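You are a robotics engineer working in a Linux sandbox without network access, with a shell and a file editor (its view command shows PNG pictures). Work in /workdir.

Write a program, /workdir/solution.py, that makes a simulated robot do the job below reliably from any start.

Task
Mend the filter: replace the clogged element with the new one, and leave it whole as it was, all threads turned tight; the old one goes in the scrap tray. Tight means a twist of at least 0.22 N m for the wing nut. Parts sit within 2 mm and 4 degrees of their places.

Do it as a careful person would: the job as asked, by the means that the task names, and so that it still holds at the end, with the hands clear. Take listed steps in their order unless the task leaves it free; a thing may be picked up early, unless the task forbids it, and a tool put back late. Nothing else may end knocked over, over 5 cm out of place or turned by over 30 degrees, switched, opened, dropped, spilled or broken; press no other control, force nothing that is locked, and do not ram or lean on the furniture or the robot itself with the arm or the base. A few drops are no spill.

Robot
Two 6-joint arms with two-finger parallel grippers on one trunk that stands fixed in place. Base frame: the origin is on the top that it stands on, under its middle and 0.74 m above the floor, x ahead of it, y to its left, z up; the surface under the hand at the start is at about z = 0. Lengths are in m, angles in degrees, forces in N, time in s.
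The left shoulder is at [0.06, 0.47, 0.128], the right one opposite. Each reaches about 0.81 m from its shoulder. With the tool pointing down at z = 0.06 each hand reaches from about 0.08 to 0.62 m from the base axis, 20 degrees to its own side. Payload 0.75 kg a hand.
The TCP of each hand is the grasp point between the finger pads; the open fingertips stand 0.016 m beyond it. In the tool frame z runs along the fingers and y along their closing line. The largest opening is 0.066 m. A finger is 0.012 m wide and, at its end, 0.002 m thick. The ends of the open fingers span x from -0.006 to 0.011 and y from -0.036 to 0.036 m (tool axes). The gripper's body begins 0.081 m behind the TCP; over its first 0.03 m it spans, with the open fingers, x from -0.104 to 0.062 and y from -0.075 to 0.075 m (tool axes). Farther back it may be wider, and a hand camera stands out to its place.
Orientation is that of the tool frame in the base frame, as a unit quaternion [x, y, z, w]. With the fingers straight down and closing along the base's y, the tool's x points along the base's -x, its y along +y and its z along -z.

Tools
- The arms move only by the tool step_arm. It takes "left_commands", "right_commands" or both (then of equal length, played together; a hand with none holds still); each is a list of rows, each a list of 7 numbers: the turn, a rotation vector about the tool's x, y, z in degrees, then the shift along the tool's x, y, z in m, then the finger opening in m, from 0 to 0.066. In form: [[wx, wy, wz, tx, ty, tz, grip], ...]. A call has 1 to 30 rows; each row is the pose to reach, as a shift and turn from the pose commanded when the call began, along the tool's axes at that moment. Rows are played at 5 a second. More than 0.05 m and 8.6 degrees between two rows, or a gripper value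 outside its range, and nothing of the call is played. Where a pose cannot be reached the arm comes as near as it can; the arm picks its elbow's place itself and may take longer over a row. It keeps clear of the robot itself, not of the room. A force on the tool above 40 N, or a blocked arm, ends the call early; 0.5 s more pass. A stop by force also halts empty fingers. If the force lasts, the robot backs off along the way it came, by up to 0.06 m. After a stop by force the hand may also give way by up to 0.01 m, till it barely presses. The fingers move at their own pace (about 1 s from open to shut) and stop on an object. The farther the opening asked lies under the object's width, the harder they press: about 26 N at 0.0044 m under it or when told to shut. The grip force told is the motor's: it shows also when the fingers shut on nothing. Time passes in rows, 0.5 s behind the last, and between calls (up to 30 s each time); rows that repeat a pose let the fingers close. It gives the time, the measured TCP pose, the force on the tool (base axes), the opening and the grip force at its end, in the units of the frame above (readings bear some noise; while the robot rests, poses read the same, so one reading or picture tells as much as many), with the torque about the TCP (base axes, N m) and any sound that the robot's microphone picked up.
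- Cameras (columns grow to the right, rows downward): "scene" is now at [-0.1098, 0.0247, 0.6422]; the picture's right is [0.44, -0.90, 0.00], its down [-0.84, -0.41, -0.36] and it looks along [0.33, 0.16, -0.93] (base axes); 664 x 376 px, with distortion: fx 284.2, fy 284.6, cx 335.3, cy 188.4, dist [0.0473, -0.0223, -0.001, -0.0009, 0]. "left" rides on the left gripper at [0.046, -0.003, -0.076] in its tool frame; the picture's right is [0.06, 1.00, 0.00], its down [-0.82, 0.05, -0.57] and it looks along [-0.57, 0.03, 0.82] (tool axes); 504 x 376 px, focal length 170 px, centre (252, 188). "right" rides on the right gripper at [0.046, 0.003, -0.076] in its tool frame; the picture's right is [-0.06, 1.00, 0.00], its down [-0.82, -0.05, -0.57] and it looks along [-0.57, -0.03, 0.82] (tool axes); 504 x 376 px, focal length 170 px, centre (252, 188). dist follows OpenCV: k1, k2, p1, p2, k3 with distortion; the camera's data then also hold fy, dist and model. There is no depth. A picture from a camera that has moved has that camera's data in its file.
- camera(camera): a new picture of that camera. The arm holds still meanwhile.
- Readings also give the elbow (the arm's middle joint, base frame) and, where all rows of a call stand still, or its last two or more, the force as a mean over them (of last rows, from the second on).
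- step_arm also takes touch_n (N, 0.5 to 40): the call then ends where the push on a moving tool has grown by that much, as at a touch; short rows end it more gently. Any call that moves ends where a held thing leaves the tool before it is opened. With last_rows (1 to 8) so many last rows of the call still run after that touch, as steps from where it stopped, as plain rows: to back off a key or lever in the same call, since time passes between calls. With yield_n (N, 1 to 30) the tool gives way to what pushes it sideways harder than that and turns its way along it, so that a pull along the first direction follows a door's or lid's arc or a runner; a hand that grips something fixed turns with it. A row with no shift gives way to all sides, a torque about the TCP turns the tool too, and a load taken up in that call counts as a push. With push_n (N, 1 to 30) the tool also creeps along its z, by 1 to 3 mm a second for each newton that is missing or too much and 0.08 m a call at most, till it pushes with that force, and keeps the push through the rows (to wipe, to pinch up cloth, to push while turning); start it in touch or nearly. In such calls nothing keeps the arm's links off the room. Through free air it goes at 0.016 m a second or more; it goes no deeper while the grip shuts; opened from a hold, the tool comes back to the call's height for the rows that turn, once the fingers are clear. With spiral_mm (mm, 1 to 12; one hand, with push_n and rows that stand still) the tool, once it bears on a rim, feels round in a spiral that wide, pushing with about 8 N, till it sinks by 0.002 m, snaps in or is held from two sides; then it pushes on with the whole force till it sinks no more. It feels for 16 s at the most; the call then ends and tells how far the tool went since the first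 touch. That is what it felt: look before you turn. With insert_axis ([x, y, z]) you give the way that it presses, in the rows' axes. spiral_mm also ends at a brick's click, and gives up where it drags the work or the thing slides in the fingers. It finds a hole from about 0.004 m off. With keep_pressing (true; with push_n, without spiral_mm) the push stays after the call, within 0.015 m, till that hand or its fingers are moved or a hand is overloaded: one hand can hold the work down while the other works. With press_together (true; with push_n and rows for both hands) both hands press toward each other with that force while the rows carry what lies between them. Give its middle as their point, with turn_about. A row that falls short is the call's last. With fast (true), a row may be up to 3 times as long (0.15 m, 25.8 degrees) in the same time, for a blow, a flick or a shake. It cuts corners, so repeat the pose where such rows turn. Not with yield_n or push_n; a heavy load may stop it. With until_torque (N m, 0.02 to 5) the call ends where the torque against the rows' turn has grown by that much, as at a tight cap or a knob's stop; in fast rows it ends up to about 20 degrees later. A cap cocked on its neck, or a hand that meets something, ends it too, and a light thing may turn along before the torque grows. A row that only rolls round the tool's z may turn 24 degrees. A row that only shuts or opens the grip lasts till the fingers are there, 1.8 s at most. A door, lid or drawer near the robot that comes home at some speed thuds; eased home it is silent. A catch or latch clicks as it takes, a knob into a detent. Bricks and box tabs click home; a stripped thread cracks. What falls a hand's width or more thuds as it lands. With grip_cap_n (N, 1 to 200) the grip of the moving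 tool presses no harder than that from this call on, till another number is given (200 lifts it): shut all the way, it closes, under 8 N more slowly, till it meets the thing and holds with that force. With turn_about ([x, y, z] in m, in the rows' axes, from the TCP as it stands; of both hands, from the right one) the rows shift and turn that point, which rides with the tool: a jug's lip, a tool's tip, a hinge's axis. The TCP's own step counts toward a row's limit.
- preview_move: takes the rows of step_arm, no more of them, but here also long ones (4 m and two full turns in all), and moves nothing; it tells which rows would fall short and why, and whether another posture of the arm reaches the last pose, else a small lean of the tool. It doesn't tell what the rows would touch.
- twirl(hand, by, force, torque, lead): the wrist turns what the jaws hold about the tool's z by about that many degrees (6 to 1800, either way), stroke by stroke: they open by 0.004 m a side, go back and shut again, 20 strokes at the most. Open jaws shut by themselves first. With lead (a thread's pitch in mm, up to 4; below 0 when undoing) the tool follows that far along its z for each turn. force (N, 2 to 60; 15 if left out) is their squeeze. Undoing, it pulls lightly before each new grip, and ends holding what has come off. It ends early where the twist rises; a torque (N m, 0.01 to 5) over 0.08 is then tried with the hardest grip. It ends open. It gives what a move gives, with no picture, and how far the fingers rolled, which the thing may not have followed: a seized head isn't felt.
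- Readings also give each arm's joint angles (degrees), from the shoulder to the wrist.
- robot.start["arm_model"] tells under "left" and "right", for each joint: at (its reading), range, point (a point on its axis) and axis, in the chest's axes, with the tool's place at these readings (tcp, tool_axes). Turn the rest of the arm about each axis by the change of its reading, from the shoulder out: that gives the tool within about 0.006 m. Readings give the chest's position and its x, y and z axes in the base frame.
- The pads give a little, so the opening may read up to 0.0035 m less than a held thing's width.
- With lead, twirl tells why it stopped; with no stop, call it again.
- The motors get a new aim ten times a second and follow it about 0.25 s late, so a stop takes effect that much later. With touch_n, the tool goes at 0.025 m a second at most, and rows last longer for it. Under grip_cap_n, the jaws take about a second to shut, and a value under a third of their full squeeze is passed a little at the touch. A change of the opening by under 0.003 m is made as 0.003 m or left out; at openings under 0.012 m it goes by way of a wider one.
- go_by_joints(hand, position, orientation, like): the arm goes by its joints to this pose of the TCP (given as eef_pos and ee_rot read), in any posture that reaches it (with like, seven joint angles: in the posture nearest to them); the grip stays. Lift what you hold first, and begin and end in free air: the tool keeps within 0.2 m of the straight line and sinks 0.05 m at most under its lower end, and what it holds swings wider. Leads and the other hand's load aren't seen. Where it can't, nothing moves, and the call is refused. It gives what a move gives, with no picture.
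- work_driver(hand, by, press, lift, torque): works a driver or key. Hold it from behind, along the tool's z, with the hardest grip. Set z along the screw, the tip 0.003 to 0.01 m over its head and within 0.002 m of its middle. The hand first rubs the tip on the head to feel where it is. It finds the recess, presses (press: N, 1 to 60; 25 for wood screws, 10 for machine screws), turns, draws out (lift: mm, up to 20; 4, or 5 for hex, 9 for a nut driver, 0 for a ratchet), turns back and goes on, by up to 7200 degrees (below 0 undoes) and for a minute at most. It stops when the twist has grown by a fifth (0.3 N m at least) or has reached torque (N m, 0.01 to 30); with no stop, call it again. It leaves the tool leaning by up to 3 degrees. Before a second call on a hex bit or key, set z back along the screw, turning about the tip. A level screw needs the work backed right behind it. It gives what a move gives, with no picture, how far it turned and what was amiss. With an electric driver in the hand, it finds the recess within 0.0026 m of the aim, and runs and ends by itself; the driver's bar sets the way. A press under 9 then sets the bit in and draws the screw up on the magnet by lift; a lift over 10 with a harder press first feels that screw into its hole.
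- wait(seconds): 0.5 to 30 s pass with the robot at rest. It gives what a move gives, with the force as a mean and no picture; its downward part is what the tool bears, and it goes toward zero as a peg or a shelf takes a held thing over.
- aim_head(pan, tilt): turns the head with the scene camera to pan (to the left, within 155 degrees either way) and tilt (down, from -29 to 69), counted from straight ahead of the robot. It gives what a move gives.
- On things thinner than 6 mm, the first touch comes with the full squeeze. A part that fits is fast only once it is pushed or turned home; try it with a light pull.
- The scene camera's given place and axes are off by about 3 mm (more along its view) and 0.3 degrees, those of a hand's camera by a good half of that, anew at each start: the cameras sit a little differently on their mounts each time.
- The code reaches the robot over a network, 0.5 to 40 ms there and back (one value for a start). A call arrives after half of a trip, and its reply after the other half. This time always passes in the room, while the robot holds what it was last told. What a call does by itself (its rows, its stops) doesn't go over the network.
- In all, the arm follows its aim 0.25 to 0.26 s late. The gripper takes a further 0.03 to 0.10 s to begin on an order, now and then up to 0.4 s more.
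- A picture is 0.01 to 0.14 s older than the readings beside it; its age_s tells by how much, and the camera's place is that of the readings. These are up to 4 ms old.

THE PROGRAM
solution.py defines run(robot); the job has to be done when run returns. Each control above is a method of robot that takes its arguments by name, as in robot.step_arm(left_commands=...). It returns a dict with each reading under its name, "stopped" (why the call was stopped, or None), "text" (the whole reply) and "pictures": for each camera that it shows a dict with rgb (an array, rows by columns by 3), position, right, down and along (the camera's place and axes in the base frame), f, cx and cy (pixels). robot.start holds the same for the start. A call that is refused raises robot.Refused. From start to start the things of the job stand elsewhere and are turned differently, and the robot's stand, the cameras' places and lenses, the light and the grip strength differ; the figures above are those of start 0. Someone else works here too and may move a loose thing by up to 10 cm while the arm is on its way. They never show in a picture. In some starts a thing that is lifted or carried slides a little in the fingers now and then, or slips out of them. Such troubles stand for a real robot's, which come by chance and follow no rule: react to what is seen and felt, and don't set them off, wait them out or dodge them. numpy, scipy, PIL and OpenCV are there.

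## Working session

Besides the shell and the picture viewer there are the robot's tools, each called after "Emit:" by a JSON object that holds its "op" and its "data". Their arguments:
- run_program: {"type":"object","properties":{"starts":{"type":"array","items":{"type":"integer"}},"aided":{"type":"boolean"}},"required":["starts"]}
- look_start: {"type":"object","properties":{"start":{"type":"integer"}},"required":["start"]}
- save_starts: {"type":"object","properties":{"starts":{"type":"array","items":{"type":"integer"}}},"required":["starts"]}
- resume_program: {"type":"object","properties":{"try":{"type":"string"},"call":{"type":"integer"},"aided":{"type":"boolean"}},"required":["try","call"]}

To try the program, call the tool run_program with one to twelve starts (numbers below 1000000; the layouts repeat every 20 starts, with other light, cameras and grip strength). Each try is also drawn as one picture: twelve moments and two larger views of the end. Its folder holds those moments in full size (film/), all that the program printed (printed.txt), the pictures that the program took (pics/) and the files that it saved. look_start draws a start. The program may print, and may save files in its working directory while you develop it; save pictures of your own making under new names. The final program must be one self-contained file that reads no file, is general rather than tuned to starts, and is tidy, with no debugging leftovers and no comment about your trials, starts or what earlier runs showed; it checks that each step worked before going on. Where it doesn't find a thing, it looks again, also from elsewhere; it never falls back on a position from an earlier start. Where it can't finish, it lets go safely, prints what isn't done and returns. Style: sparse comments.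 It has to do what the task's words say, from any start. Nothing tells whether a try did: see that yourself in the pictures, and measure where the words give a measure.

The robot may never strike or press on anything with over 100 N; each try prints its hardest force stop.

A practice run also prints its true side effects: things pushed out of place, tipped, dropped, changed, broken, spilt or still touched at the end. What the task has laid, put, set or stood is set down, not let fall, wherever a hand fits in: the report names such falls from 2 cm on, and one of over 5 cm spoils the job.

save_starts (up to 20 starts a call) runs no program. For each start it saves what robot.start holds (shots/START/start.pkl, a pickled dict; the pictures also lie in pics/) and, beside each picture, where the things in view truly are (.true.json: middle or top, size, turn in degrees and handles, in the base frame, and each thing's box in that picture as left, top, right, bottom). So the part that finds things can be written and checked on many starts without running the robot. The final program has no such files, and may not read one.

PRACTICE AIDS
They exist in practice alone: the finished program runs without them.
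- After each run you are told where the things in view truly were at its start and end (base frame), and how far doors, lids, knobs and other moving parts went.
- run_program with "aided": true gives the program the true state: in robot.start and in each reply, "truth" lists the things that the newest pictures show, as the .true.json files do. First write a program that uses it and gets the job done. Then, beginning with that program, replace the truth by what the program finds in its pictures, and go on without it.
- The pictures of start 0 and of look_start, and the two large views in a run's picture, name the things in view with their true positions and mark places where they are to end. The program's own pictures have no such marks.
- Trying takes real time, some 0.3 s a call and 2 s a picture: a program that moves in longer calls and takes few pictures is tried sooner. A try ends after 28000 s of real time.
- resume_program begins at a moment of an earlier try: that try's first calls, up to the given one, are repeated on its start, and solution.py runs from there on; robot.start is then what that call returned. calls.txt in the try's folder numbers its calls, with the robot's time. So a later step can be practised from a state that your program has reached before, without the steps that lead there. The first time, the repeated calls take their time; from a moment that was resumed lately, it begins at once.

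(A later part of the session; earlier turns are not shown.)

```bash
cd /workdir; sed -n 560,1010p solution.py
```

```text
FINGER_POINTS = np.array([[-3, 3, 16], [7, 3, 16], [0, 9, 0], [-18, 15, -25], [16, 21, -25], [-28, 12, -51], [25, 25, -44], [25, 44, -50], [-30, 44, -55]])
BODY_POINTS = np.array([[x, y, -81] for x in (-33, 0, 33) for y in (0, 25, 50, 76)] + [[40, 13, -64], [64, 13, -68]]
                       + [[x, y, z] for x, z in ((-60, -85), (-82, -81), (-104, -81), (-128, -115)) for y in (0, 26)]
                       + [[x, 25, z] for x in (-45, 45) for z in (-115, -150, -185, -220)])
TIPS = FINGER_POINTS[:2] * MM


def both_sides(points, opening=0.0):
    half = points * MM + [0, opening / 2, 0]
    return np.vstack([half, half * [1, -1, 1]])


def opening_for(width):
    return min(width + 0.024, OPEN)


def pointing_down(position, yaw, pitch=0.0):
    """A tool pose; with pitch the fingers lean toward the yaw's direction."""
    return frame(position, turn([0, 0, yaw]) @ turn([0, -pitch, 0]) @ np.diag([-1.0, 1.0, -1.0]))


def yaw_of(tool):
    return heading(tool[:, 1]) - 90


def at_height(pose, z):
    return moved(pose, (z - pose[2, 3]) * UP)


class Arm:
    """One arm. Its poses are true ones: the joints' zero errors and their friction are allowed for."""

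    def __init__(self, robot, side):
        self.robot, self.side = robot, side
        start = robot.start
        model = start["arm_model"][side]
        chest = frame(start["chest position"], np.array(start["chest axes"]).T)
        self.home_angles = np.array(model["at"])[JOINTS]
        self.limits = np.array(model["range"])[JOINTS]
        self.pivots = carry(chest, np.array(model["point"])[JOINTS])
        self.axes = unit(np.array(model["axis"])[JOINTS] @ chest[:3, :3].T)
        self.home_pose = chest @ frame(model["tcp"], Rot.from_matrix(np.array(model["tool_axes"]).T).as_matrix())
        self.shoulder = self.pivots[1]
        self.sense = np.sign(self.axes[0, 2])
        self.errors = np.zeros(6)
        self.lag = LAG
        self.grip = OPEN
        self.read(start)
        self.command = self.forward(self.angles)[0]

    def read(self, reply):
        side = self.side
        pose = frame(reply[side + "_eef_pos"], Rot.from_quat(reply[side + "_ee_rot"]).as_matrix())
        self.angles = self.solve(pose, np.array(reply[side + "_joint angles"])[JOINTS])[0]
        self.opening = reply[side + "_gripper_width"]
        self.torque = np.array(reply[side + "_ft_torque"])
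        self.reply = reply

    @property
    def pose(self):
        return self.forward(self.angles + self.errors)[0]

    def hulls(self):
        """Bodies that hold the upper arm, the forearm and the hand."""
        joints = [joint + 0.045 * CUBE for joint in (self.shoulder, self.reply[self.side + "_elbow"], carry(self.pose, -0.2 * UP))]
        hand = carry(self.pose, np.vstack([both_sides(BODY_POINTS), both_sides(FINGER_POINTS, self.opening)]))
        return [np.vstack(joints[:2]), np.vstack(joints[1:]), hand]

    def forward(self, angles):
        T, axes, pivots = np.eye(4), [], []
        for R, axis, pivot in zip(turn(self.axes * (angles - self.home_angles)[:, None]), self.axes, self.pivots):
            axes.append(T[:3, :3] @ axis)
            pivots.append(carry(T, pivot))
            T = T @ frame(pivot - R @ pivot, R)
        T = T @ self.home_pose
        return T, np.hstack([np.radians(np.cross(axes, T[:3, 3] - pivots)), axes]).T

    def solve(self, pose, angles):
        scale = np.array([300, 300, 300, 1, 1, 1])
        for _ in range(20):
            T, J = self.forward(angles)
            miss, J = gap(T, pose) * scale, J * scale[:, None]
            if norm(miss) < 0.005:
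                return angles, True
            step = np.linalg.solve(J.T @ J + 0.002 * np.eye(6), J.T @ miss)
            angles = angles + step * min(1, 30 / np.abs(step).max())
        return angles, False

    def posture(self, pose):
        """The joint readings, elbow up and wrist unflipped, at which the tool has this pose; None if there are none."""
        wrist = carry(pose, [0, 0, -0.2]) - self.shoulder
        if norm(wrist) > 0.66:
            return None
        bearing, yaw = self.sense * heading(wrist), self.sense * yaw_of(pose)
        angles, found = self.solve(pose, np.array([bearing, 10, 90, 0, 80, wrapped(bearing - yaw)]))
        angles = angles - self.errors
        angles[5] = wrapped(angles[5])
        fits = np.all((angles > self.limits[:, 0] + 2) & (angles < self.limits[:, 1] - 2))
        return angles if found and fits and 24 < angles[2] < 148 and abs(angles[3]) < 72 and angles[4] > 25 else None

    def ceiling(self, pose, least=0.11):
        """This pose at the greatest travelling height that the arm reaches, or None."""
        for z in np.arange(HIGH, least, -0.012):
            if self.posture(at_height(pose, z)) is not None:
                return at_height(pose, z)
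        return None

    def jump(self, angles):
        """Commands a posture outright."""
        pose = self.forward(angles)[0]
        self.read(self.robot.go_by_joints(
            hand=self.side, position=pose[:3, 3].tolist(), orientation=Rot.from_matrix(pose[:3, :3]).as_quat().tolist(),
            like=np.insert(angles, 2, 0).tolist()))
        self.command = pose

    def play(self, poses, **options):
        """Commands these poses one after another. Returns why the arm stopped early, if it did."""
        for first in range(0, len(poses), 30):
            part = poses[first:first + 30]
            rows = [np.r_[x[3:], x[:3], self.grip].tolist() for x in (untwist(inv(self.command) @ T) for T in part)]
            self.read(self.robot.step_arm(**{self.side + "_commands": rows}, **options))
            self.command = part[-1]
            stopped = self.reply["stopped"] or ("out of reach" if "out of reach" in self.reply["text"] else None)
            if stopped or "push_n" in options:
                # The robot has shifted the command by itself; this makes it known again, where the arm rests without pressing.
                self.command = self.forward(self.angles)[0]
                self.jump(self.angles + self.lag.mean(0))
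                return stopped
        return None

    def follow(self, way, hold=1, free=True, **options):
        """Goes along a list of joint readings. In free air it also learns the joints' lag."""
        way = np.array([self.angles, *way])
        lead, aims = self.solve(self.command, self.angles)[0] - self.angles, []
        for before, after in zip(way, way[1:]):
            lead = np.clip(lead + 12 * (after - before), *self.lag)
            aims.append(after + lead)
        poses = [self.forward(aim)[0] for aim in aims]
        stopped = self.play(poses + poses[-1:] * hold, **options)
        if free and not stopped and np.abs(way[-1] - self.angles).max() < 2:
            went = self.angles - way[max(0, len(way) - 5)]
            short = np.clip(way[-1] - self.angles, -0.4, 0.4)
            pulled = np.array([(lead == self.lag[0]) & (went < -0.15), (lead == self.lag[1]) & (went > 0.15)])
            lag = self.lag + short * (0.4 * pulled + 0.35 * pulled.any(0))
            self.lag = np.sort(np.clip(lag, LAG - LAG_PLAY, LAG + LAG_PLAY), axis=0)
        return stopped

    def glide(self, *poses, step=0.028, **options):
        """Goes through poses in straight lines, starting and ending softly."""
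        start, angles, legs = self.pose, self.angles, []
        for pose in poses:
            end = self.posture(pose)
            if end is None:
                raise Trouble(f"the {self.side} arm can't reach {pose[:3, 3].round(2)}")
            rough = self.sense * ((end - angles)[0] - (end - angles)[5])
            spin = rough + wrapped(yaw_of(pose) - yaw_of(start) - rough)
            miss = gap(start, frame(pose[:3, 3], turn([0, 0, -spin]) @ pose[:3, :3]))
            legs.append((start, miss, spin, max(norm(miss[:3]) / step, np.hypot(spin, norm(miss[3:])) / 7, 0.01)))
            start, angles = pose, end
        marks = np.cumsum([0] + [leg[3] for leg in legs])
        count = int(np.ceil(marks[-1])) + 2
        speeds = np.minimum(np.minimum(np.arange(count) + 1, count - np.arange(count)), 3)
        speeds = np.insert(speeds, count // 2, speeds.max())
        way, angles = [], self.angles + self.errors
        for t in np.interp(np.cumsum(speeds) / speeds.sum() * marks[-1], marks, np.arange(len(marks))):
            k = min(int(t), len(legs) - 1)
            (start, miss, spin, _), t = legs[k], t - k
            pose = frame(start[:3, 3] + t * miss[:3], turn([0, 0, t * spin]) @ turn(t * miss[3:]) @ start[:3, :3])
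            angles = self.solve(pose, angles)[0]
            way.append(angles - self.errors)
        return self.follow(way, **options)

    def way_up(self, pose):
        """Leads from a pose to the full travelling height, drawing the arm in where it is stretched."""
        if pose[2, 3] > HIGH:
            return []
        inward = unit((self.shoulder - pose[:3, 3]) * [1, 1, 0])
        tops = [self.ceiling(moved(pose, step * inward)) for step in (0, 0.02, 0.04)]
        if any(top is None for top in tops):
            raise Trouble(f"the {self.side} arm has no way to {pose[:3, 3].round(2)}")
        return tops[:1] if tops[0][2, 3] > HIGH - MM else tops

    def travel(self, pose):
        """Goes up, across and down to a pose."""
        here, way = self.pose, [pose]
        if norm(gap(here, pose)[:2]) > 0.03 or norm(gap(here, pose)[3:]) > 25:
            way = self.way_up(here) + self.way_up(pose)[::-1] + way
        stopped = self.glide(*way)
        if not stopped and norm(gap(self.pose, pose)[:3]) > 0.008:
            stopped = self.glide(pose)
        if stopped or norm(gap(self.pose, pose)[:3]) > 0.02:
            raise Trouble(f"the {self.side} arm was held up on its way")

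    def settle(self, pose, point=(0, 0, 0), within=1.3 * MM, within_z=4 * MM):
        """Brings a point of the tool over its place, the last millimetres with the wrist, which has little friction."""
        for _ in range(6):
            T, J = self.forward(self.angles + self.errors)
            miss = carry(pose, point) - carry(T, point)
            if norm(miss[:2]) > 4 * MM or abs(miss[2]) > within_z or norm(gap(T, pose)[3:]) > 1.5:
                self.glide(pose, free=False, touch_n=15)
            elif norm(miss[:2]) > within:
                lever = J[:2, 3:5] + np.radians(np.cross(J[3:, 3:5].T, T[:3, :3] @ point)).T[:2]
                step, aim = np.linalg.solve(lever, miss[:2]), self.solve(self.command, self.angles)[0]
                lead = np.sign(step) * np.maximum(np.sign(step) * (aim - self.angles)[3:5], 0.13)
                aim[3:5] = np.where(np.abs(step) > 0.06, self.angles[3:5] + 0.9 * step + lead, aim[3:5])
                self.play([self.forward(aim)[0]] * 3)
            else:
                return
        miss = carry(pose, point) - carry(self.pose, point)
        if norm(miss[:2]) > within + 3.5 * MM or abs(miss[2]) > 6 * MM:
            raise Trouble(f"the {self.side} hand doesn't get to its place")

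    def roll(self, degrees, rise=0.0, speed=22.5, **options):
        """Turns the last joint while the tool rises or sinks."""
        marks = np.cumsum([min(speed, step) for step in (4, 7.5)] + [speed] * int(abs(degrees) / speed))
        shares = np.r_[marks[marks < abs(degrees)] / max(abs(degrees), 1e-6), 1]
        lift = self.solve(moved(self.pose, rise * UP), self.angles + self.errors)[0] - self.errors - self.angles
        way = [self.angles + min(1, (k + 1) / 2) * lift + [0, 0, 0, 0, 0, share * degrees] for k, share in enumerate(shares)]
        return self.follow(way, hold=0, free=False, **options)

    def leave_limits(self):
        inside = np.clip(self.angles, *(self.limits + [5, -5]).T)
        if norm(inside - self.angles):
            self.follow([inside], free=False)

        self.grip = min(opening, OPEN)
        self.play([self.command])


class Hand(Arm):
    """An arm with its camera and its load."""

    def __init__(self, robot, side):
        self.load, self.span = None, OPEN
        super().__init__(robot, side)
        self.given_mount = inv(self.command) @ Picture(robot.start["pictures"][side]).camera
        self.mount = self.given_mount
        self.calibrated = False
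        self.yaw = 90 if side == "right" else -90
        self.rest = pointing_down([self.shoulder[0] + 0.22, self.shoulder[1], 0.3], 0)

    def play(self, poses, **options):
        stopped = super().play(poses, **options)
        if self.load and (self.opening < self.span - 5 * MM or "left the tool" in (stopped or "")):
            part, self.load = self.load, None
            part.pose = self.pose @ part.held
            raise Trouble(f"the {part.name} slipped out of the fingers")
        return stopped

    def look(self):
        pic = Picture(self.robot.camera(camera=self.side)["pictures"][self.side])
        self.angles = pic.angles = self.solve(pic.camera @ inv(self.given_mount), self.angles)[0]
        self.place(pic)
        pic.clear[finger_mask(pic, pic.tool, self.opening)] = 0
        return pic

    def place(self, pic):
        pic.tool = self.forward(pic.angles + self.errors)[0]
        pic.camera = pic.tool @ self.mount

    def find_mount(self):
        """Finds how the camera truly sits, from the open fingers in its picture."""
        pic = Picture(self.robot.camera(camera=self.side)["pictures"][self.side])
        pic.camera = np.eye(4)
        fit = Fit(pic, lambda eye: finger_edges(self.opening), inv(self.given_mount), spread(1.5, 1.5, 1.5, 0.2, 0.2, 0.2),
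                  pivot=np.eye(4), reaches=(8, 6, 4, 3, 2, 1.5, 1, 1))
        if fit.share > 0.55:
            self.mount = inv(fit.pose)
        return fit.share > 0.55


# The job

ROD_TOP = 0.1165
THREAD_START = 0.113
THREAD_LEAD = 1.25 * MM
OVER_ROD = ROD_TOP + 0.035
NUT_OPENING = 0.058
SNUG = 0.013
TRAY_FLOOR = 0.004
BLOCK_TOP = 0.025
YAWS = range(0, 360, 15)
PITCHES = (0, 15, 30, 40)
GRID = 5 * MM
GRID_CORNER = np.array([-0.1, -0.7])


class Job:
    def __init__(self, robot):
        self.robot = robot
        self.hands = self.right, self.left = Hand(robot, "right"), Hand(robot, "left")
        self.nut = Part("wing nut", 0.021, 0.020, nut_edges, BRASS, 0.25, 0.106, 0.007, 0.0165, NUT_FALLS, range(0, 180, 12))
        self.nut.hull = NUT_HULL
        self.cover = Cover("cover", 0.028, 0.078, cover_edges, ANY, 0.6, 0.028, 0.058, 0.0555, ([90, 0, 0], [180, 0, 0]))
        self.collar = Part("collar", 0.017, 0.010, collar_edges, BRASS, 0.45, 0.090, 0.007, 0.033)
        self.old = Part("clogged element", 0.021, 0.056, functools.partial(element_edges, kind=DARK), DARK, 0.4, 0.034, 0.040, 0.0395)
        self.new = Part("new element", 0.021, 0.056, functools.partial(element_edges, kind=BRASS), BRASS, 0.04, 0.034, 0.040, 0.0395)
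        self.tray = Thing("scrap tray", 0.089, 0.03, tray_edges, RED, 0.5, range(0, 180, 12))
        self.filter = Thing("filter", 0.072, ROD_TOP, self.filter_edges, BLUE, 0.2, range(0, 180, 15))
        self.order = [self.new, self.collar, self.cover, self.nut]
        self.stack = [self.old, self.collar, self.cover, self.nut]
        self.loose = [self.new]
        self.scene_shift = np.zeros(3)
        self.room = None
        self.scrapped = self.tight = self.unseated = self.regrip = False

    # Finding things

    def filter_edges(self, eye):
        curve = base_edges(eye)
        for radius, low, high in [(0.005, 0.03, ROD_TOP)] + [(p.radius + MM, p.seat + 2 * MM, p.seat + p.height) for p in self.stack]:
            curve = curve[~behind_can(curve[:, :3], eye, radius, low, high)]
        if self.cover in self.stack and not self.right.calibrated:
            cover = placed(cover_edges(eye - self.cover.seat * UP), frame(self.cover.seat * UP))
            curve = np.vstack([curve, cover[cover[:, 9] == ANY]])
        return curve

    def scene(self):
        pic = Picture(self.robot.camera(camera="scene")["pictures"]["scene"])
        pic.camera = moved(pic.camera, self.scene_shift)
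        return pic

    def first_survey(self):
        for pan, tilt in ((0, 65), (0, 52), (-25, 58), (25, 58)):
            self.robot.aim_head(pan=pan, tilt=tilt)
            pic = self.scene()
            fits = [self.filter.search(pic, places_around([0.28, -0.05], 0.4, 0.025), 0.025)]
            if fits[0] and fits[0].score > 0.35:
                centre = fits[0].pose[:3, 3]
                places = [place for place in places_around(centre, 0.45, 0.025) if place[0] < centre[0] + 0.2]
                fits += [thing.search(pic, places, 0.025) for thing in (self.tray, self.new)]
                if all(fit and fit.score > 0.35 for fit in fits):
                    break
        else:
            raise Trouble("the filter, the new element or the scrap tray is not to be seen")
        for thing, fit in zip((self.filter, self.tray, self.new), fits):
            thing.pose = upright([*fit.pose[:2, 3], 0], heading(fit.pose[:, 0]))
        self.map_room(pic, fits)

    def map_room(self, pic, fits):
        """Maps each bench point's distance from whatever is no part of the job."""
        known = np.any([pic.patch(fit.uv) for fit in fits], axis=0).astype(np.uint8)
        busy = pic.busy & (cv2.dilate(known, np.ones((15, 15), np.uint8)) == 0) | (pic.clear == 0)
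        _, labels, stats, _ = cv2.connectedComponentsWithStats(busy.astype(np.uint8))
        busy = (busy & (stats[labels, cv2.CC_STAT_AREA] > 70)).astype(np.uint8)
        x, y = np.mgrid[:160, :280] * GRID + GRID_CORNER[:, None, None]
        taken = pic.sample(cv2.dilate(busy, np.ones((2, 2), np.uint8)), pic.project(np.dstack([x, y, 0 * x])))
        fx, fy = self.filter.spot[:2]
        behind = np.argwhere((taken > 0) & (np.abs(x - fx - 0.13) < 0.07) & (np.abs(y - fy) < 0.14))
        if len(behind):
            # The filter hides the middle of what stands behind it.
            cv2.fillConvexPoly(taken, cv2.convexHull(behind[:, ::-1].astype(np.int32)), 1)
        taken = cv2.morphologyEx(taken, cv2.MORPH_CLOSE, cv2.getStructuringElement(cv2.MORPH_ELLIPSE, (21, 21)))
        self.room = GRID * (cv2.distanceTransform(1 - taken, cv2.DIST_L2, 5) - cv2.distanceTransform(taken, cv2.DIST_L2, 5))

    def room_at(self, points):
        cell = np.clip(np.round((points[..., :2] - GRID_CORNER) / GRID).astype(int), 0, np.array(self.room.shape) - 1)
        return self.room[cell[..., 0], cell[..., 1]]

    def places(self, centre, radius):
        return [place for place in places_around(centre, radius, 0.025) if self.room_at(place) > -0.02]

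    def search_among(self, pic, thing, places):
        """Searches for a thing among the others, which could be taken for it, as could the filter's brass ports."""
        hulls = [carry(part.pose, 1.05 * part.hull) for part in self.stack + self.loose if part is not thing]
        hulls += [carry(self.filter.pose, PORT * [1, side, 1]) for side in (1, -1)]
        taken = [(self.filter.spot, 0.04)] + [(part.spot, 0.022) for part in self.loose if thing not in (part, self.tray)]
        return thing.search(pic.without(hulls), places, 0.025, taken)

    def spot_thing(self, pic, thing):
        """Looks for a thing where it was, then round about."""
        near = thing.search(pic, [thing.spot], 0.014)
        if near and near.score > 0.6:
            return near
        fit = self.search_among(pic, thing, self.places(thing.spot, 0.13))
        return max((f for f in (near, fit) if f and f.score > 0.35), key=lambda f: f.score + 0.1 * (f is near), default=None)

    def survey(self):
        """Follows loose things that have been moved, unless an arm hides them or a hand has seen them from close by."""
        pic = self.scene().without(self.right.hulls() + self.left.hulls())
        for thing in [self.tray] + self.loose:
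            shown = pic.sample(pic.clear, pic.project(carry(thing.pose, thing.box(0.6 * thing.radius)))).all()
            fit = self.spot_thing(pic, thing) if shown and not thing.fallen and not thing.sighted else None
            if fit and fit.score > 0.45 and norm(gap(thing.pose, fit.pose)[:2]) > 0.015:
                thing.pose, thing.level = upright([*fit.pose[:2, 3], fit.level], heading(fit.pose[:, 0])), fit.level

    def views(self, spot):
        """Pictures of the bench round a spot, then from the head, then from round the filter."""
        hand, rod = self.right, self.filter.pose[:3, 3]
        for centre, back, turns in ((spot, 0.06, (0, 70, -70)), (None, 0, ()), (rod, -0.04, (90, 180, 270, 0)), (rod, 0.2, (90, 270, 20))):
            if centre is None:
                self.withdraw(hand)
                yield self.scene()
            for extra in turns:
                yaw = heading(centre - hand.shoulder) + extra
                tool = self.best_tool(hand, [pointing_down(centre + turn([0, 0, yaw]) @ [-back, 0, 0.19], yaw)])
                if tool is not None:
                    self.use(hand)
                    hand.travel(tool)
                    yield hand.look()

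    def find(self, part):
        """Finds a part that isn't where it should be: on the rod, or wherever it has come to lie."""
        hand, rod, last = self.right, self.filter.pose[:3, 3], part.middle * [1, 1, 0]
        hand.grip = OPEN
        for yaw in (hand.yaw, hand.yaw - 70) if norm(last - rod) < 0.06 else ():
            self.use(hand)
            hand.travel(pointing_down(rod + (OVER_ROD + 0.015) * UP, yaw))
            self.stack.append(part)
            if self.sight_top():
                return
        part.fallen = True
        top = [rod + (self.stack[-1].seat + self.stack[-1].height) * UP] if self.stack else []
        block = [rod + BLOCK_TOP * UP + [x, y, 0] for x in (-0.022, 0.022) for y in (-0.022, 0.022)]
        fits = []
        for count, pic in enumerate(self.views(last)):
            around = self.places(last, 0.15 if count == 0 else 0.3) + block
            found = self.search_among(pic, part, around), part.search(pic, top, 0.025)
            fits += [fit for fit in found if fit and fit.score > 0.4]
            if any(fit.score > 0.65 - 0.04 * count for fit in fits):
                break
        if not fits:
            raise Trouble(f"the {part.name} is not to be seen")
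        fit = max(fits, key=lambda fit: fit.score)
        part.pose, part.level = fit.pose, fit.level
        self.loose.append(part)

    def calibrate(self, hand):
        """Finds the arm's joint errors from views of the filter."""
        centre = self.filter.pose[:3, 3]
        bearing = heading(centre - hand.shoulder)
        back = max(0.0, norm((centre - hand.shoulder)[:2]) - 0.49)
        pics, mounted = [], False
        for along, across, z, yaw in ((0.11, -0.07, 0.2, 25), (0.1, 0.08, 0.19, -35), (0, 0, 0.19, -40), (0, 0, 0.17, 40)):
            pose = pointing_down(centre + turn([0, 0, bearing]) @ [-back - along, across, z], bearing + yaw * (0.3 if back else 1))
            hand.travel(pose)
            mounted = mounted or hand.find_mount()
            pics.append(hand.look())
        fixed = self.filter.pose
        deviation = np.r_[1.5, 1, 1, 3, 1.5, 2, np.array([5 * MM, 5 * MM, 1.5]) * (0.2 if self.right.calibrated else 1)]

        def filter_pose(x):
            return upright(fixed[:3, 3] + [x[6], x[7], 0], heading(fixed[:, 0]) + x[8])

        def misses(x):
            return np.concatenate([x / deviation] + [
                whiten @ untwist(inv(hand.forward(angles + x[:6])[0]) @ filter_pose(x) @ inv(seen)) for angles, seen, whiten in sights])

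        x = np.zeros(9)
        for reach in (0.035, 0.01, 0.004):
```

```bash
cd /workdir; sed -n 1010,1320p solution.py
```

```text
        for reach in (0.035, 0.01, 0.004):
            sights = []
            for pic in pics:
                hand.place(pic)
                start = best_shift(pic, self.filter_edges, filter_pose(x), reach)[1]
                fit = Fit(pic, self.filter_edges, filter_pose(x), spread(8, 8, 8, 4, 4, 4), pic.tool, start, (4, 4, 3, 3, 2, 2, 1.5, 1.2, 1.2))
                if fit.share > 0.45:
                    covariance = fit.covariance + np.diag(spread(0.45, 0.45, 0.8, 0.35, 0.35, 0.35) ** 2)
                    sights.append((pic.angles, inv(pic.tool) @ fit.pose, np.linalg.inv(np.linalg.cholesky(covariance))))
            x = least_squares(misses, x, x_scale=deviation, loss="soft_l1", f_scale=2).x
            hand.errors = x[:6]
        if len(sights) < 2 or not mounted:
            raise Trouble(f"the {hand.side} hand's camera doesn't make out the filter")
        if hand is self.right:
            self.filter.pose = filter_pose(x)
            self.scene_shift = np.array([x[6], x[7], 0])
            for thing in (self.tray, self.new):
                thing.pose = moved(thing.pose, self.scene_shift)
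            for part in self.stack:
                part.pose = moved(self.filter.pose, part.seat * UP)
        hand.calibrated = True

    def sight_load(self, hand):
        """Takes a picture and measures how the load sits in the fingers. Returns the rest of the picture, and whether it could."""
        part, pic = hand.load, hand.look()
        guess, across = pic.tool @ part.held, pic.tool[:3, :2].T
        yaw = 12 if part is self.nut else 3 if part.fallen else 0.01
        firm = Fit(pic, part.model, guess, spread(1, 0.5, 0.7, 0.7, 0.8, yaw), pic.tool, best_shift(pic, part.model, guess, 0.002, across)[1])
        starts = [best_shift(pic, part.model, pic.tool @ twist([0, 0, z, 0, pitch, 0]) @ part.held, 0.008, across)
                  for z in (-0.004, 0, 0.005, 0.01) for pitch in range(-18, 19, 6)]
        slid = Fit(pic, part.model, guess, spread(5, 0.7, 5, 1.5, 8, 2 * yaw), pic.tool, max(starts, key=lambda start: start[0])[1])
        fit = slid if slid.share > firm.share + 0.08 else firm
        if fit.share > 0.3:
            part.held = inv(pic.tool) @ fit.pose
        return pic.without([carry(pic.tool @ part.held, 1.05 * part.hull)]), fit.share > 0.3

    def sight_top(self):
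        """Sights the top part on the rod, at or above its seat. If it isn't there, it is lost."""
        part, rod, pic = self.stack[-1], self.filter.pose, self.right.look()
        guesses = [rod @ upright((part.seat + rise) * UP, yaw) for rise in (0, 0.004, 0.008, 0.012) for yaw in part.yaws]
        score, start, guess = max([(*best_shift(pic, part.model, guess, 0.002), guess) for guess in guesses], key=lambda start: start[0])
        fit = Fit(pic, part.model, guess, spread(1.5, 1.5, 2, 0.5, 0.5, 10 if part is self.nut else 0.01), start=start)
        if fit.share < 0.4 or not part.looks_right(pic, fit):
            self.stack.pop()
            return False
        self.unseated = part is not self.nut and fit.pose[2, 3] > part.seat + 3.5 * MM
        part.pose = fit.pose if part is self.nut or self.unseated else at_height(fit.pose, part.seat)
        part.fallen = False
        return True

    def check_top(self):
        name = self.stack[-1].name
        if not self.sight_top():
            raise Trouble(f"the {name} isn't to be seen on the rod")

    # Choosing grips and places

    def obstacles(self, ignored):
        """Rounded upright boxes round everything known: frame, half length, half width, rounding and top."""
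        base, tray = self.filter.pose, self.tray.pose
        boxes = [(np.eye(4), 0, 0, 0.045, 1.0)] + [(frame(hand.shoulder), 0, 0, 0.1, 0.15) for hand in self.hands]
        boxes += [(base, 0.041, 0.051, 0.006, 0.007), (base, 0.036, 0.036, 0, 0.027), (base, 0.009, 0.056, 0, 0.027)]
        boxes += [(tray @ frame([0.053 * side, 0, 0]), 0, 0.066, 0.004, 0.03) for side in (1, -1)]
        boxes += [(tray @ frame([0, 0.068 * side, 0]), 0.051, 0, 0.004, 0.03) for side in (1, -1)]
        if self.filter not in ignored:
            boxes.append((base, 0, 0, 0.004 if any(part.level > 0.05 for part in ignored) else 0.025, ROD_TOP))
            boxes += [(base, 0, 0, part.radius, part.seat + part.height - 3 * MM) for part in self.stack]
        for part in self.loose:
            if part not in ignored:
                hull = carry(part.pose, part.hull)
                boxes.append((frame(part.spot * [1, 1, 0]), 0, 0, np.linalg.norm((hull - part.spot)[:, :2], axis=1).max(), hull[:, 2].max()))
        return boxes

    def room_for(self, points, boxes):
        gaps = [self.room_at(points) + 0.3 * points[:, 2]]
        for pose, half_x, half_y, rounding, top in boxes:
            outside = np.abs(carry(inv(pose), points)[:, :2]) - [half_x, half_y]
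            beside = np.linalg.norm(np.maximum(outside, 0), axis=1) + np.minimum(outside.max(1), 0) - rounding
            gaps.append(np.maximum(beside, points[:, 2] - top))
        return np.concatenate(gaps).min()

    def clearance(self, tool, boxes, width):
        """How far the hand at this pose keeps from everything else, as it closes on this width."""
        body = carry(tool, both_sides(BODY_POINTS))
        fingers = [carry(tool, both_sides(FINGER_POINTS, opening)) for opening in (width, opening_for(width))]
        return min(self.room_for(np.vstack([body, *fingers]), boxes), 10 * (body[:, 2].min() - 0.01))

    def best_tool(self, hand, tools, ignored=(), widths=None, costs=None, least=0.0015):
        """The best of these tool poses that is clear and in reach, from above too; None if there is none."""
        boxes, options = self.obstacles(ignored), []
        for tool, width, cost in zip(tools, widths or itertools.repeat(OPEN), costs or itertools.repeat(0)):
            clearance = self.clearance(tool, boxes, width)
            leans = norm(tool[:2, 2]) > 0.14
            awkward = 1.5 * wrapped(heading(tool[:, 2]) - heading(tool[:3, 3] - hand.shoulder)) if leans else wrapped(yaw_of(tool) - hand.yaw)
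            if clearance > least:
                options.append((cost + abs(awkward) / 90 - min(clearance, 0.025) / 0.01, tool))
        for _, tool in sorted(options, key=lambda option: option[0]):
            if hand.posture(tool) is not None and hand.ceiling(tool, 0.135) is not None:
                return tool
        return None

    def tool_at(self, hand, part, spot, pitch):
        """The best tool pose that holds a part standing on this spot."""
        tools = [part.gripped(frame(spot), yaw, pitch) for yaw in YAWS]
        return self.best_tool(hand, tools, [part], [part.width] * len(tools))

    def grasp(self, hand, part, pitch, ignored=(), near=None):
        """The grip on a loose part that comes nearest to holding it upright with this pitch."""
        if abs(part.pose[2, 2]) < 0.95:
            yaws = heading(part.pose[:, 2]) + np.array([0, 180])
        else:
            yaws = heading(part.pose[:, 0]) + np.arange(0, 360, 90) if part is self.nut else YAWS
        tools = [part.gripped(part.pose, yaw, lean) for yaw in yaws for lean in (PITCHES if part.stands else range(-40, 51, 10))]
        holds = [inv(tool) @ part.pose for tool in tools]
        widths = [part.span(held) for held in holds]
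        costs = [abs(part.lean(held) - pitch) / 4 + 9 * (width > part.width + 0.01) for held, width in zip(holds, widths)]
        if near is not None:
            costs = [cost + norm(gap(tool, near)[3:]) / 15 for cost, tool in zip(costs, tools)]
        return self.best_tool(hand, tools, [part, *ignored], widths, costs)

    def pinch(self, hand, part, near=None):
        """A grip of any kind, with the fingers barely open, on a part that lies too close to something."""
        banks = (0, -20, 20, -35, 35) if part.height > 0.03 else (0, -20, 20)
        tools = [part.gripped(part.pose, *attitude) for attitude in itertools.product(YAWS, (0, -20, 20, 35, 50), banks)]
        tools = [tool for tool in tools if part.span(inv(tool) @ part.pose) < 0.06]
        widths = [part.span(inv(tool) @ part.pose) - SNUG for tool in tools]
        costs = [0 if near is None else norm(gap(tool, near)[3:]) / 30 for tool in tools]
        return self.best_tool(hand, tools, [part], widths, costs, least=-0.005)

    def way_out(self, hand, part):
        """The shift that best draws a pinched part clear."""
        boxes, hull, tool = self.obstacles([part]), carry(part.pose, part.hull), hand.pose

        def merit(shift):
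            return sum((min(self.room_for(hull + share * shift, boxes), 0.05)
                        + 3 * min(self.clearance(moved(tool, share * shift), boxes, hand.opening - SNUG), 0)) / share for share in (0.2, 0.4, 0.7, 1))

        shifts = [turn([0, 0, yaw]) @ [0.07, 0, 0] for yaw in YAWS]
        return max((shift for shift in shifts if hand.ceiling(moved(tool, shift)) is not None and hand.posture(moved(tool, shift)) is not None),
                   key=merit, default=np.zeros(3))

    def grip_for_tray(self):
        """The first hand and pitch that reach into the tray."""
        for hand, pitch in itertools.product(self.hands, PITCHES):
            if self.tool_at(hand, self.old, self.tray.spot, pitch) is not None:
                return hand, pitch
        raise Trouble("neither hand reaches the scrap tray")

    def standing(self, hand, spot, yaw, tilt=0):
        """The tool pose that rests the load on a spot, upright or tilted by so much toward the yaw."""
        part, tool = hand.load, pointing_down([0, 0, 0], yaw)
        tool = frame(axes=swing((tool @ part.held)[:3, 2], turn([0, 0, yaw]) @ turn([0, tilt, 0]) @ UP)) @ tool
        tool = part.resting((tool @ part.held)[:3, :3], spot) @ inv(part.held)
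        return moved(tool, max(0, spot[2] - carry(tool, TIPS)[:, 2].min()) * UP)

    def putting(self, hand, spot, tilt=0):
        """The best tool pose for resting the load on a spot. Laid flat, its foot must not point at the shoulder."""
        tools = [self.standing(hand, spot, yaw, tilt) for yaw in YAWS]
        outward = unit(spot - hand.shoulder * [1, 1, 0])
        tools = [tool for tool in tools if abs(tilt) < 45 or (tool @ hand.load.held)[:3, 2] @ outward < 0.1]
        return self.best_tool(hand, tools, widths=[hand.span] * len(tools))

    def free_spots(self, part):
        """Places on the bench where a part can stand, the best first."""
        spots = np.array(places_around(self.filter.spot, 0.4, 0.01))
        distance = np.linalg.norm(spots - self.filter.spot, axis=1)
        margins = [self.room_at(spots) - 0.085, distance - 0.135]
        for thing in [self.tray] + self.loose:
            wanted = thing.radius + part.radius + (0.02 if thing is self.tray else 0.06)
            margins.append(np.linalg.norm((spots - thing.spot)[:, :2], axis=1) - wanted)
        margin = np.min(margins, axis=0)
        cost = distance - 8 * np.minimum(margin, 0) - np.minimum(margin, 0.02)
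        return [spots[i] for i in np.argsort(cost) if margin[i] > -0.035]

    def parking(self, hand, taker, pitch):
        """A spot, yaw and tilt for the load, where the taker can get it with this pitch.

        From a small tilt it rocks upright; where that can't be had, it is laid flat for another grip.
        """
        part = hand.load
        lean, limit = part.lean(part.held), 0.5 if hand is taker is self.right else 0.55
        spots = [spot for spot in self.free_spots(part) if 0.24 < norm((spot - hand.shoulder)[:2]) - 0.003 * min(abs(lean), 40) < limit]
        handy = [spot for spot in spots if 0.24 < norm((spot - taker.shoulder)[:2]) < limit + 0.003 * pitch]
        for tilt in np.sign(lean) * np.array([0, 10, 20] + [30] * (part.height < 0.03) + [90]):
            for spot in handy[:40] + spots[:20] if abs(lean - tilt) < 70 else ():
                tool = self.putting(hand, spot, tilt)
                if tool is not None and (not any(spot is other for other in handy) or self.tool_at(taker, part, spot, pitch) is not None):
                    return spot, yaw_of(tool), tilt
        raise Trouble(f"there is no room on the bench for the {part.name}")

    # Taking and putting

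    def withdraw(self, hand):
        if norm(gap(hand.pose, hand.rest)[:3]) > 0.05:
            hand.travel(hand.rest)

    def use(self, hand):
        self.withdraw(self.left if hand is self.right else self.right)
        if not hand.calibrated:
            self.calibrate(hand)

    def close_on(self, hand, part):
        width = part.span(inv(hand.pose) @ part.pose) if part in self.loose else part.width
        hand.set_grip(0)
        if abs(hand.opening - width) > 4 * MM:
            raise Trouble(f"the fingers missed the {part.name}")
        held = inv(hand.pose) @ part.pose
        if part.two_way and held[2, 2] > 0:
            held = held @ frame(part.height * UP, turn([180, 0, 0]))
        if part.fallen:
            held = frame(axes=swing(held[:3, 2], unit(held[:3, 2] * [1, 0, 1]))) @ held
        part.held = moved(held, [0, -carry(held, part.grip * UP)[1], 0])
        hand.load, hand.span = part, hand.opening

    def let_go(self, hand, opening=None):
        hand.follow([hand.angles], hold=0, free=False)
        part, hand.load = hand.load, None
        part.pose = hand.pose @ part.held
        hand.set_grip(opening or opening_for(hand.span))

    def rise(self, hand):
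        top = hand.ceiling(hand.pose)
        if top is not None and top[2, 3] > hand.pose[2, 3]:
            hand.glide(top)

    def fetch(self, part, hand, pitch=0):
        """Picks up a loose part, with this hand if it can, or else what is in its way."""
        self.survey()
        helpers = sorted(self.hands, key=lambda helper: helper is not hand)
        for helper in helpers:
            if self.grasp(helper, part, pitch) is not None:
                return self.take_from_bench(helper, part, pitch)
        for helper, other in itertools.product(helpers, self.loose):
            if self.grasp(helper, part, pitch, [other]) is not None and self.grasp(helper, other, 0) is not None:
                return self.take_from_bench(helper, other, 0)
        for helper in helpers:
            if self.pinch(helper, part) is not None:
                return self.draw_clear(helper, part)
        self.loose.remove(part)
        raise Trouble(f"neither hand can get at the {part.name}")

    def close_in(self, hand, part, choose, snug=0):
        """Looks at a part from above and from close by, and brings the fingers round it. Returns False if it has been moved."""
        self.use(hand)
        tool = choose()
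        for height in (0.08, 0.028):
            if tool is None:
                return False
            top = carry(part.pose, part.hull)[:, 2].max()
            view = None if part.stands else self.best_tool(hand, [pointing_down([*part.spot[:2], top + height], yaw_of(tool))], [part])
            hand.grip = opening_for(part.span(inv(tool) @ part.pose) - snug) if snug and view is None else OPEN
            hand.travel(at_height(tool, min(top + height, hand.ceiling(tool)[2, 3])) if view is None else view)
            fit = self.spot_thing(hand.look(), part)
            if fit is None and height < 0.05 and snug:
                break
            if fit is None and height < 0.05 and not part.fallen:
                return False
            if fit is None:
                self.loose.remove(part)
                raise Trouble(f"the {part.name} isn't where it was")
            part.pose, part.level, part.sighted = fit.pose, fit.level, True
            before, tool = tool, choose(near=tool)
            if tool is None or norm(gap(before, tool)[:2]) > 0.025:
                return False
        hand.grip = opening_for(part.span(inv(tool) @ part.pose) - snug)
        above = at_height(tool, hand.pose[2, 3])
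        if norm(gap(hand.pose, above)[3:]) > 25:
            hand.travel(above)
        hand.settle(above, within=2 * MM)
        hand.glide(tool, step=0.01, touch_n=15)
        hand.settle(tool, within=(3 if snug else 1.3) * MM)
        return True

    def take_from_bench(self, hand, part, pitch):
        if self.close_in(hand, part, functools.partial(self.grasp, hand, part, pitch)):
            part.fallen = not part.stands
            self.close_on(hand, part)
            self.loose.remove(part)
            self.rise(hand)

    def draw_clear(self, hand, part):
        """Draws a part along the bench to where there is room for a good grip. It then has to be found anew."""
        if self.close_in(hand, part, functools.partial(self.pinch, hand, part), SNUG):
            hand.set_grip(0)
            shift, start = self.way_out(hand, part), hand.pose
            self.loose.remove(part)
            hand.glide(moved(start, shift + 2 * MM * UP), step=0.005, free=False, touch_n=18)
            part.pose = moved(part.pose, gap(start, hand.pose)[:3])
            hand.set_grip(opening_for(hand.opening - SNUG))
            self.rise(hand)

    def go_over_rod(self):
        hand = self.right
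        self.use(hand)
        hand.grip = OPEN
        hand.travel(pointing_down(self.filter.spot + OVER_ROD * UP, hand.yaw))
        self.check_top()

    def take_from_rod(self, part, pitch):
        hand = self.right
        self.go_over_rod()
        tool = self.best_tool(hand, [moved(part.gripped(part.pose, yaw, pitch), MM * UP) for yaw in YAWS], [self.filter])
        if tool is None:
            raise Trouble(f"there is no room to take the {part.name}")
        hand.settle(at_height(tool, hand.pose[2, 3]), within=2 * MM)
        hand.glide(moved(tool, MM * UP), step=0.012, touch_n=15)
        hand.settle(tool, within_z=(1.2 if part is self.collar else 4) * MM)
        self.close_on(hand, part)
        self.stack.remove(part)
        self.unseated = False
        hand.glide(moved(hand.pose, (ROD_TOP + 0.012 - part.pose[2, 3]) * UP), step=0.012, free=False)
```

```bash
cd /workdir; sed -n 1320,1700p solution.py
```

```text
        hand.glide(moved(hand.pose, (ROD_TOP + 0.012 - part.pose[2, 3]) * UP), step=0.012, free=False)
        self.rise(hand)

    def lower(self, hand, tool, within):
        """Lowers the load till the tool has this pose, pressing lightly. Returns whether it got there."""
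        for beyond in (0.005, 0.007, 0.01):
            hand.glide(moved(tool, -beyond * UP), step=0.005, free=False, touch_n=14)
            if hand.pose[2, 3] < tool[2, 3] + within:
                return True
        return False

    def set_down(self, hand, spot, yaw, tilt=0):
        part = hand.load
        if not self.lower(hand, self.standing(hand, spot, yaw, tilt), 3.5 * MM):
            self.sight_load(hand)
            if carry(hand.pose @ part.held, part.hull)[:, 2].min() > spot[2] + 6 * MM:
                raise Trouble(f"something is in the way under the {part.name}")
        self.let_go(hand)
        part.level, part.sighted, self.regrip = spot[2], False, False
        if abs(tilt) < 45:
            part.pose = frame(spot, swing(part.pose[:3, 2], UP) @ part.pose[:3, :3])
        self.loose.append(part)
        self.rise(hand)

    def park(self, hand):
        part = hand.load
        self.survey()
        spot, yaw, tilt = self.parking(hand, *(self.grip_for_tray() if part is self.old else (self.right, 0)))
        hand.travel(self.standing(hand, spot + 0.025 * UP, yaw, tilt))
        self.sight_load(hand)
        self.set_down(hand, spot, yaw, tilt)

    def scrap(self, hand):
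        """Stands the load in the scrap tray, or on the bench if this grip doesn't reach the tray."""
        part, tray = hand.load, self.tray
        self.survey()
        for _ in range(4):
            inward = unit((hand.shoulder - tray.spot) * [1, 1, 0])
            for spot in (tray.spot + TRAY_FLOOR * UP + step * inward for step in (0, 0.012)):
                tool = self.putting(hand, spot)
                if tool is not None:
                    break
            else:
                return self.park(hand)
            hand.travel(moved(tool, 0.045 * UP))
            fit = self.spot_thing(self.sight_load(hand)[0], tray)
            if fit is None:
                self.survey()
                continue
            shift = gap(tray.pose, fit.pose)[:3] * [1, 1, 0]
            if norm(shift) < 0.025:
                self.set_down(hand, spot + shift / 2, yaw_of(tool))
                self.scrapped = True
                return
            tray.pose = upright(tray.spot + shift, heading(fit.pose[:, 0]))
        raise Trouble("the scrap tray can't be made out")

    def foot(self, hand):
        return (hand.pose @ hand.load.held)[:3, 3]

    def slide_on(self, *depths):
        """Puts the load over the rod and lowers its foot to these heights in turn, feeling for the hole where it catches."""
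        hand, part, axis = self.right, self.right.load, self.filter.spot
        hand.travel(self.standing(hand, axis + (ROD_TOP + 0.02) * UP, hand.yaw))
        if not self.sight_load(hand)[1] or abs(part.lean(part.held)) > (5 if part is self.nut else 20):
            raise Trouble(f"the {part.name} doesn't sit well in the fingers")
        above = self.standing(hand, axis + (ROD_TOP + 0.007) * UP, hand.yaw)
        hand.glide(above, hold=3)
        hand.settle(above, part.held[:3, 3], (0.45 if part is self.nut else 0.8) * MM)
        for depth in depths:
            for attempt in range(3):
                if attempt == 1:
                    self.sight_load(hand)
                elif attempt == 2:
                    hand.play([hand.command] * 3, push_n=8, spiral_mm=4)
                left = self.foot(hand)[2] - depth
                if left < 1.2 * MM or self.lower(hand, moved(hand.pose, -left * UP), 1.2 * MM):
                    break
            else:
                raise Trouble(f"the {part.name} doesn't go onto the rod")

    def mount(self, part):
        hand = self.right
        self.slide_on(0.044 if part is self.cover else ROD_TOP - 0.005, part.seat)
        self.let_go(hand)
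        self.stack.append(part)
        hand.glide(at_height(hand.pose, OVER_ROD))
        self.check_top()
        self.rise(hand)

    # The nut

    def grip_nut(self, way, look):
        """Grips the hub where the wrist has most room to turn that way. Returns how far it can turn."""
        hand, nut = self.right, self.nut
        hand.grip = NUT_OPENING
        for looked in range(1 + look):
            if looked:
                self.check_top()
            roll = hand.angles[5] + wrapped(yaw_of(hand.pose) - heading(nut.pose[:, 0]), 180)
            roll = way * (wrapped(way * roll + ROLL_LIMIT - 90, 180) - ROLL_LIMIT + 90) - hand.angles[5]
            if abs(roll) > 5:
                hand.roll(roll)
            tool = moved(nut.gripped(nut.pose, yaw_of(hand.pose)), 2 * MM * UP)
            if looked == look or gap(hand.pose, tool)[2] < -0.01:
                if abs(gap(hand.pose, tool)[2]) > 2 * MM:
                    hand.glide(tool, step=0.01)
                hand.settle(tool, [0, 0, 0.012], 1.8 * MM)
        self.close_on(hand, nut)
        return min(180, ROLL_LIMIT - way * hand.angles[5])

    def release_nut(self):
        self.let_go(self.right, NUT_OPENING)
        self.nut.pose = upright(self.nut.pose[:3, 3], heading(self.nut.pose[:, 0]))

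    def unscrew(self):
        hand, nut = self.right, self.nut
        self.go_over_rod()
        self.tight = False
        if nut.pose[2, 3] < nut.seat + 2 * MM:
            self.filter.pose[:2, 3] = nut.pose[:2, 3]
        for stroke in range(24):
            angle = self.grip_nut(-1, stroke % 3 == 0 or stroke == 1)
            height, risen = hand.pose[2, 3], nut.pose[2, 3] + angle / 360 * THREAD_LEAD
            late = risen > THREAD_START - 2.5 * MM
            hand.roll(-angle, rise=(5.5 if late else 1.5) * MM)
            if late and hand.pose[2, 3] > height + 3 * MM:
                hand.glide(moved(hand.pose, 0.012 * UP), step=0.004, free=False, touch_n=8)
                if hand.pose[2, 3] > height + 0.01:
                    self.stack.remove(nut)
                    self.unseated = False
                    return self.rise(hand)
            self.release_nut()
            nut.pose = at_height(nut.pose, risen)
        raise Trouble("the wing nut doesn't come off")

    def start_nut(self):
        hand, nut = self.right, self.nut
        self.slide_on(THREAD_START)
        self.stack.append(nut)
        self.tight = False
        hand.roll(min(200, ROLL_LIMIT - hand.angles[5]), rise=-3 * MM, until_torque=0.2)
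        self.release_nut()

    def tighten(self):
        hand, nut = self.right, self.nut
        if norm(hand.pose[:3, 3] - nut.middle) > 0.02:
            self.go_over_rod()
        drags, late, jams = [0.12], False, 0
        for stroke in range(18):
            angle = self.grip_nut(1, late or jams > 0 or stroke % 2 == 0)
            late = late or nut.pose[2, 3] < nut.seat + 2.2 * MM
            stopped = hand.roll(angle, rise=-2 * MM, speed=8 if late else 22.5, until_torque=0.2)
            if not late:
                jams = jams + 1 if stopped else 0
                drags += [] if stopped else [hand.torque[2]]
            # The hub slips in the fingers till the wings bear on them; from there on the twist rises.
            while stopped and late and not self.tight and hand.angles[5] < ROLL_LIMIT:
                hand.follow([hand.angles + [0, 0, 0, 0, 0, step] for step in (1.5, 3)], hold=3, free=False)
                self.tight = hand.torque[2] > np.median(drags) + 0.33
            self.release_nut()
            if self.tight:
                self.check_top()
                return self.rise(hand)
            if jams == 3:
                break
        self.unseated = True
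        raise Trouble("the wing nut doesn't run down the rod")

    # The whole

    def get_ready(self):
        for hand in self.hands[::-1]:
            hand.jump(hand.posture(hand.rest))
        self.first_survey()
        self.calibrate(self.right)

    @property
    def due(self):
        """The part that goes onto the rod next; None if the filter is whole or something has to come off first."""
        count = len(self.stack)
        return self.order[count] if count < 4 and self.stack == self.order[:count] and not self.unseated else None

    def deliver(self, hand):
        part = hand.load
        held_well = hand is self.right and abs(part.lean(part.held)) < 8 and hand.span < part.width + 0.005
        if part is self.old and not self.regrip:
            self.scrap(hand)
        elif part is not self.due or self.regrip or not held_well:
            self.park(hand)
        elif part is self.nut:
            self.start_nut()
        else:
            self.mount(part)

    def take_off(self, part):
        if part is self.nut:
            return self.unscrew()
        hand, pitch = self.right, 0
        if part is self.old:
            self.survey()
            hand, pitch = self.grip_for_tray()
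        self.take_from_rod(part, pitch if hand is self.right else 0)

    def old_in_tray(self):
        return self.old in self.loose and np.all(np.abs(carry(inv(self.tray.pose), self.old.middle)[:2]) < [0.045, 0.06])

    def step(self):
        """Does the next thing that is due. Returns False if there is none."""
        loaded = [hand for hand in self.hands if hand.load]
        lost = [part for part in [self.old] + self.order if part not in self.stack + self.loose]
        if not self.right.calibrated:
            self.get_ready()
        elif loaded:
            self.deliver(loaded[0])
        elif lost:
            self.find(lost[0])
        elif astray := [part for part in self.loose if norm((part.spot - self.filter.spot)[:2]) < 0.06]:
            self.fetch(astray[0], self.right)
        elif self.due:
            self.fetch(self.due, self.right)
        elif self.stack != self.order or self.unseated:
            self.take_off(self.stack[-1])
        elif not self.tight:
            self.tighten()
        elif not self.scrapped:
            self.fetch(self.old, *self.grip_for_tray())
        else:
            for hand in self.hands:
                self.withdraw(hand)
            self.survey()
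            self.scrapped = self.old_in_tray()
            return not self.scrapped
        return True

    def back_off(self):
        """Gets the hands clear after a trouble. What they hold is then put down for a new grip."""
        for hand in self.hands:
            if hand.load in self.stack:
                self.release_nut()
            elif hand.load:
                self.regrip = True
            else:
                hand.set_grip(max(hand.grip, opening_for(hand.opening)))
            hand.leave_limits()
            self.rise(hand)

    def give_up(self):
        for hand in self.hands:
            if hand.load:
                hand.glide(at_height(hand.pose, 0.01), step=0.005, free=False, touch_n=14)
                self.let_go(hand)
            self.rise(hand)
            self.withdraw(hand)

    def undone(self):
        tasks = [f"the {part.name} isn't fitted" for part in self.order if part not in self.stack or self.old in self.stack]
        tasks += ["the wing nut isn't tight"] * (not self.tight) + ["the clogged element isn't in the scrap tray"] * (not self.scrapped)
        return tasks or ["the hands may not be clear"]


def run(robot):
    job = Job(robot)
    troubles = in_a_row = 0
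    for _ in range(150):
        try:
            if in_a_row:
                job.back_off()
            if not job.step():
                print("The filter is mended and the clogged element is in the scrap tray.")
                return
            in_a_row = 0
        except (Trouble, robot.Refused) as trouble:
            print(f"Trouble: {trouble}.")
            troubles, in_a_row = troubles + 1, in_a_row + 1
            if troubles > 24 or in_a_row > 6:
                break
    try:
        job.give_up()
    except (Trouble, robot.Refused) as trouble:
        print(f"Trouble: {trouble}.")
    print(f"Not done: {'; '.join(job.undone())}.")
```

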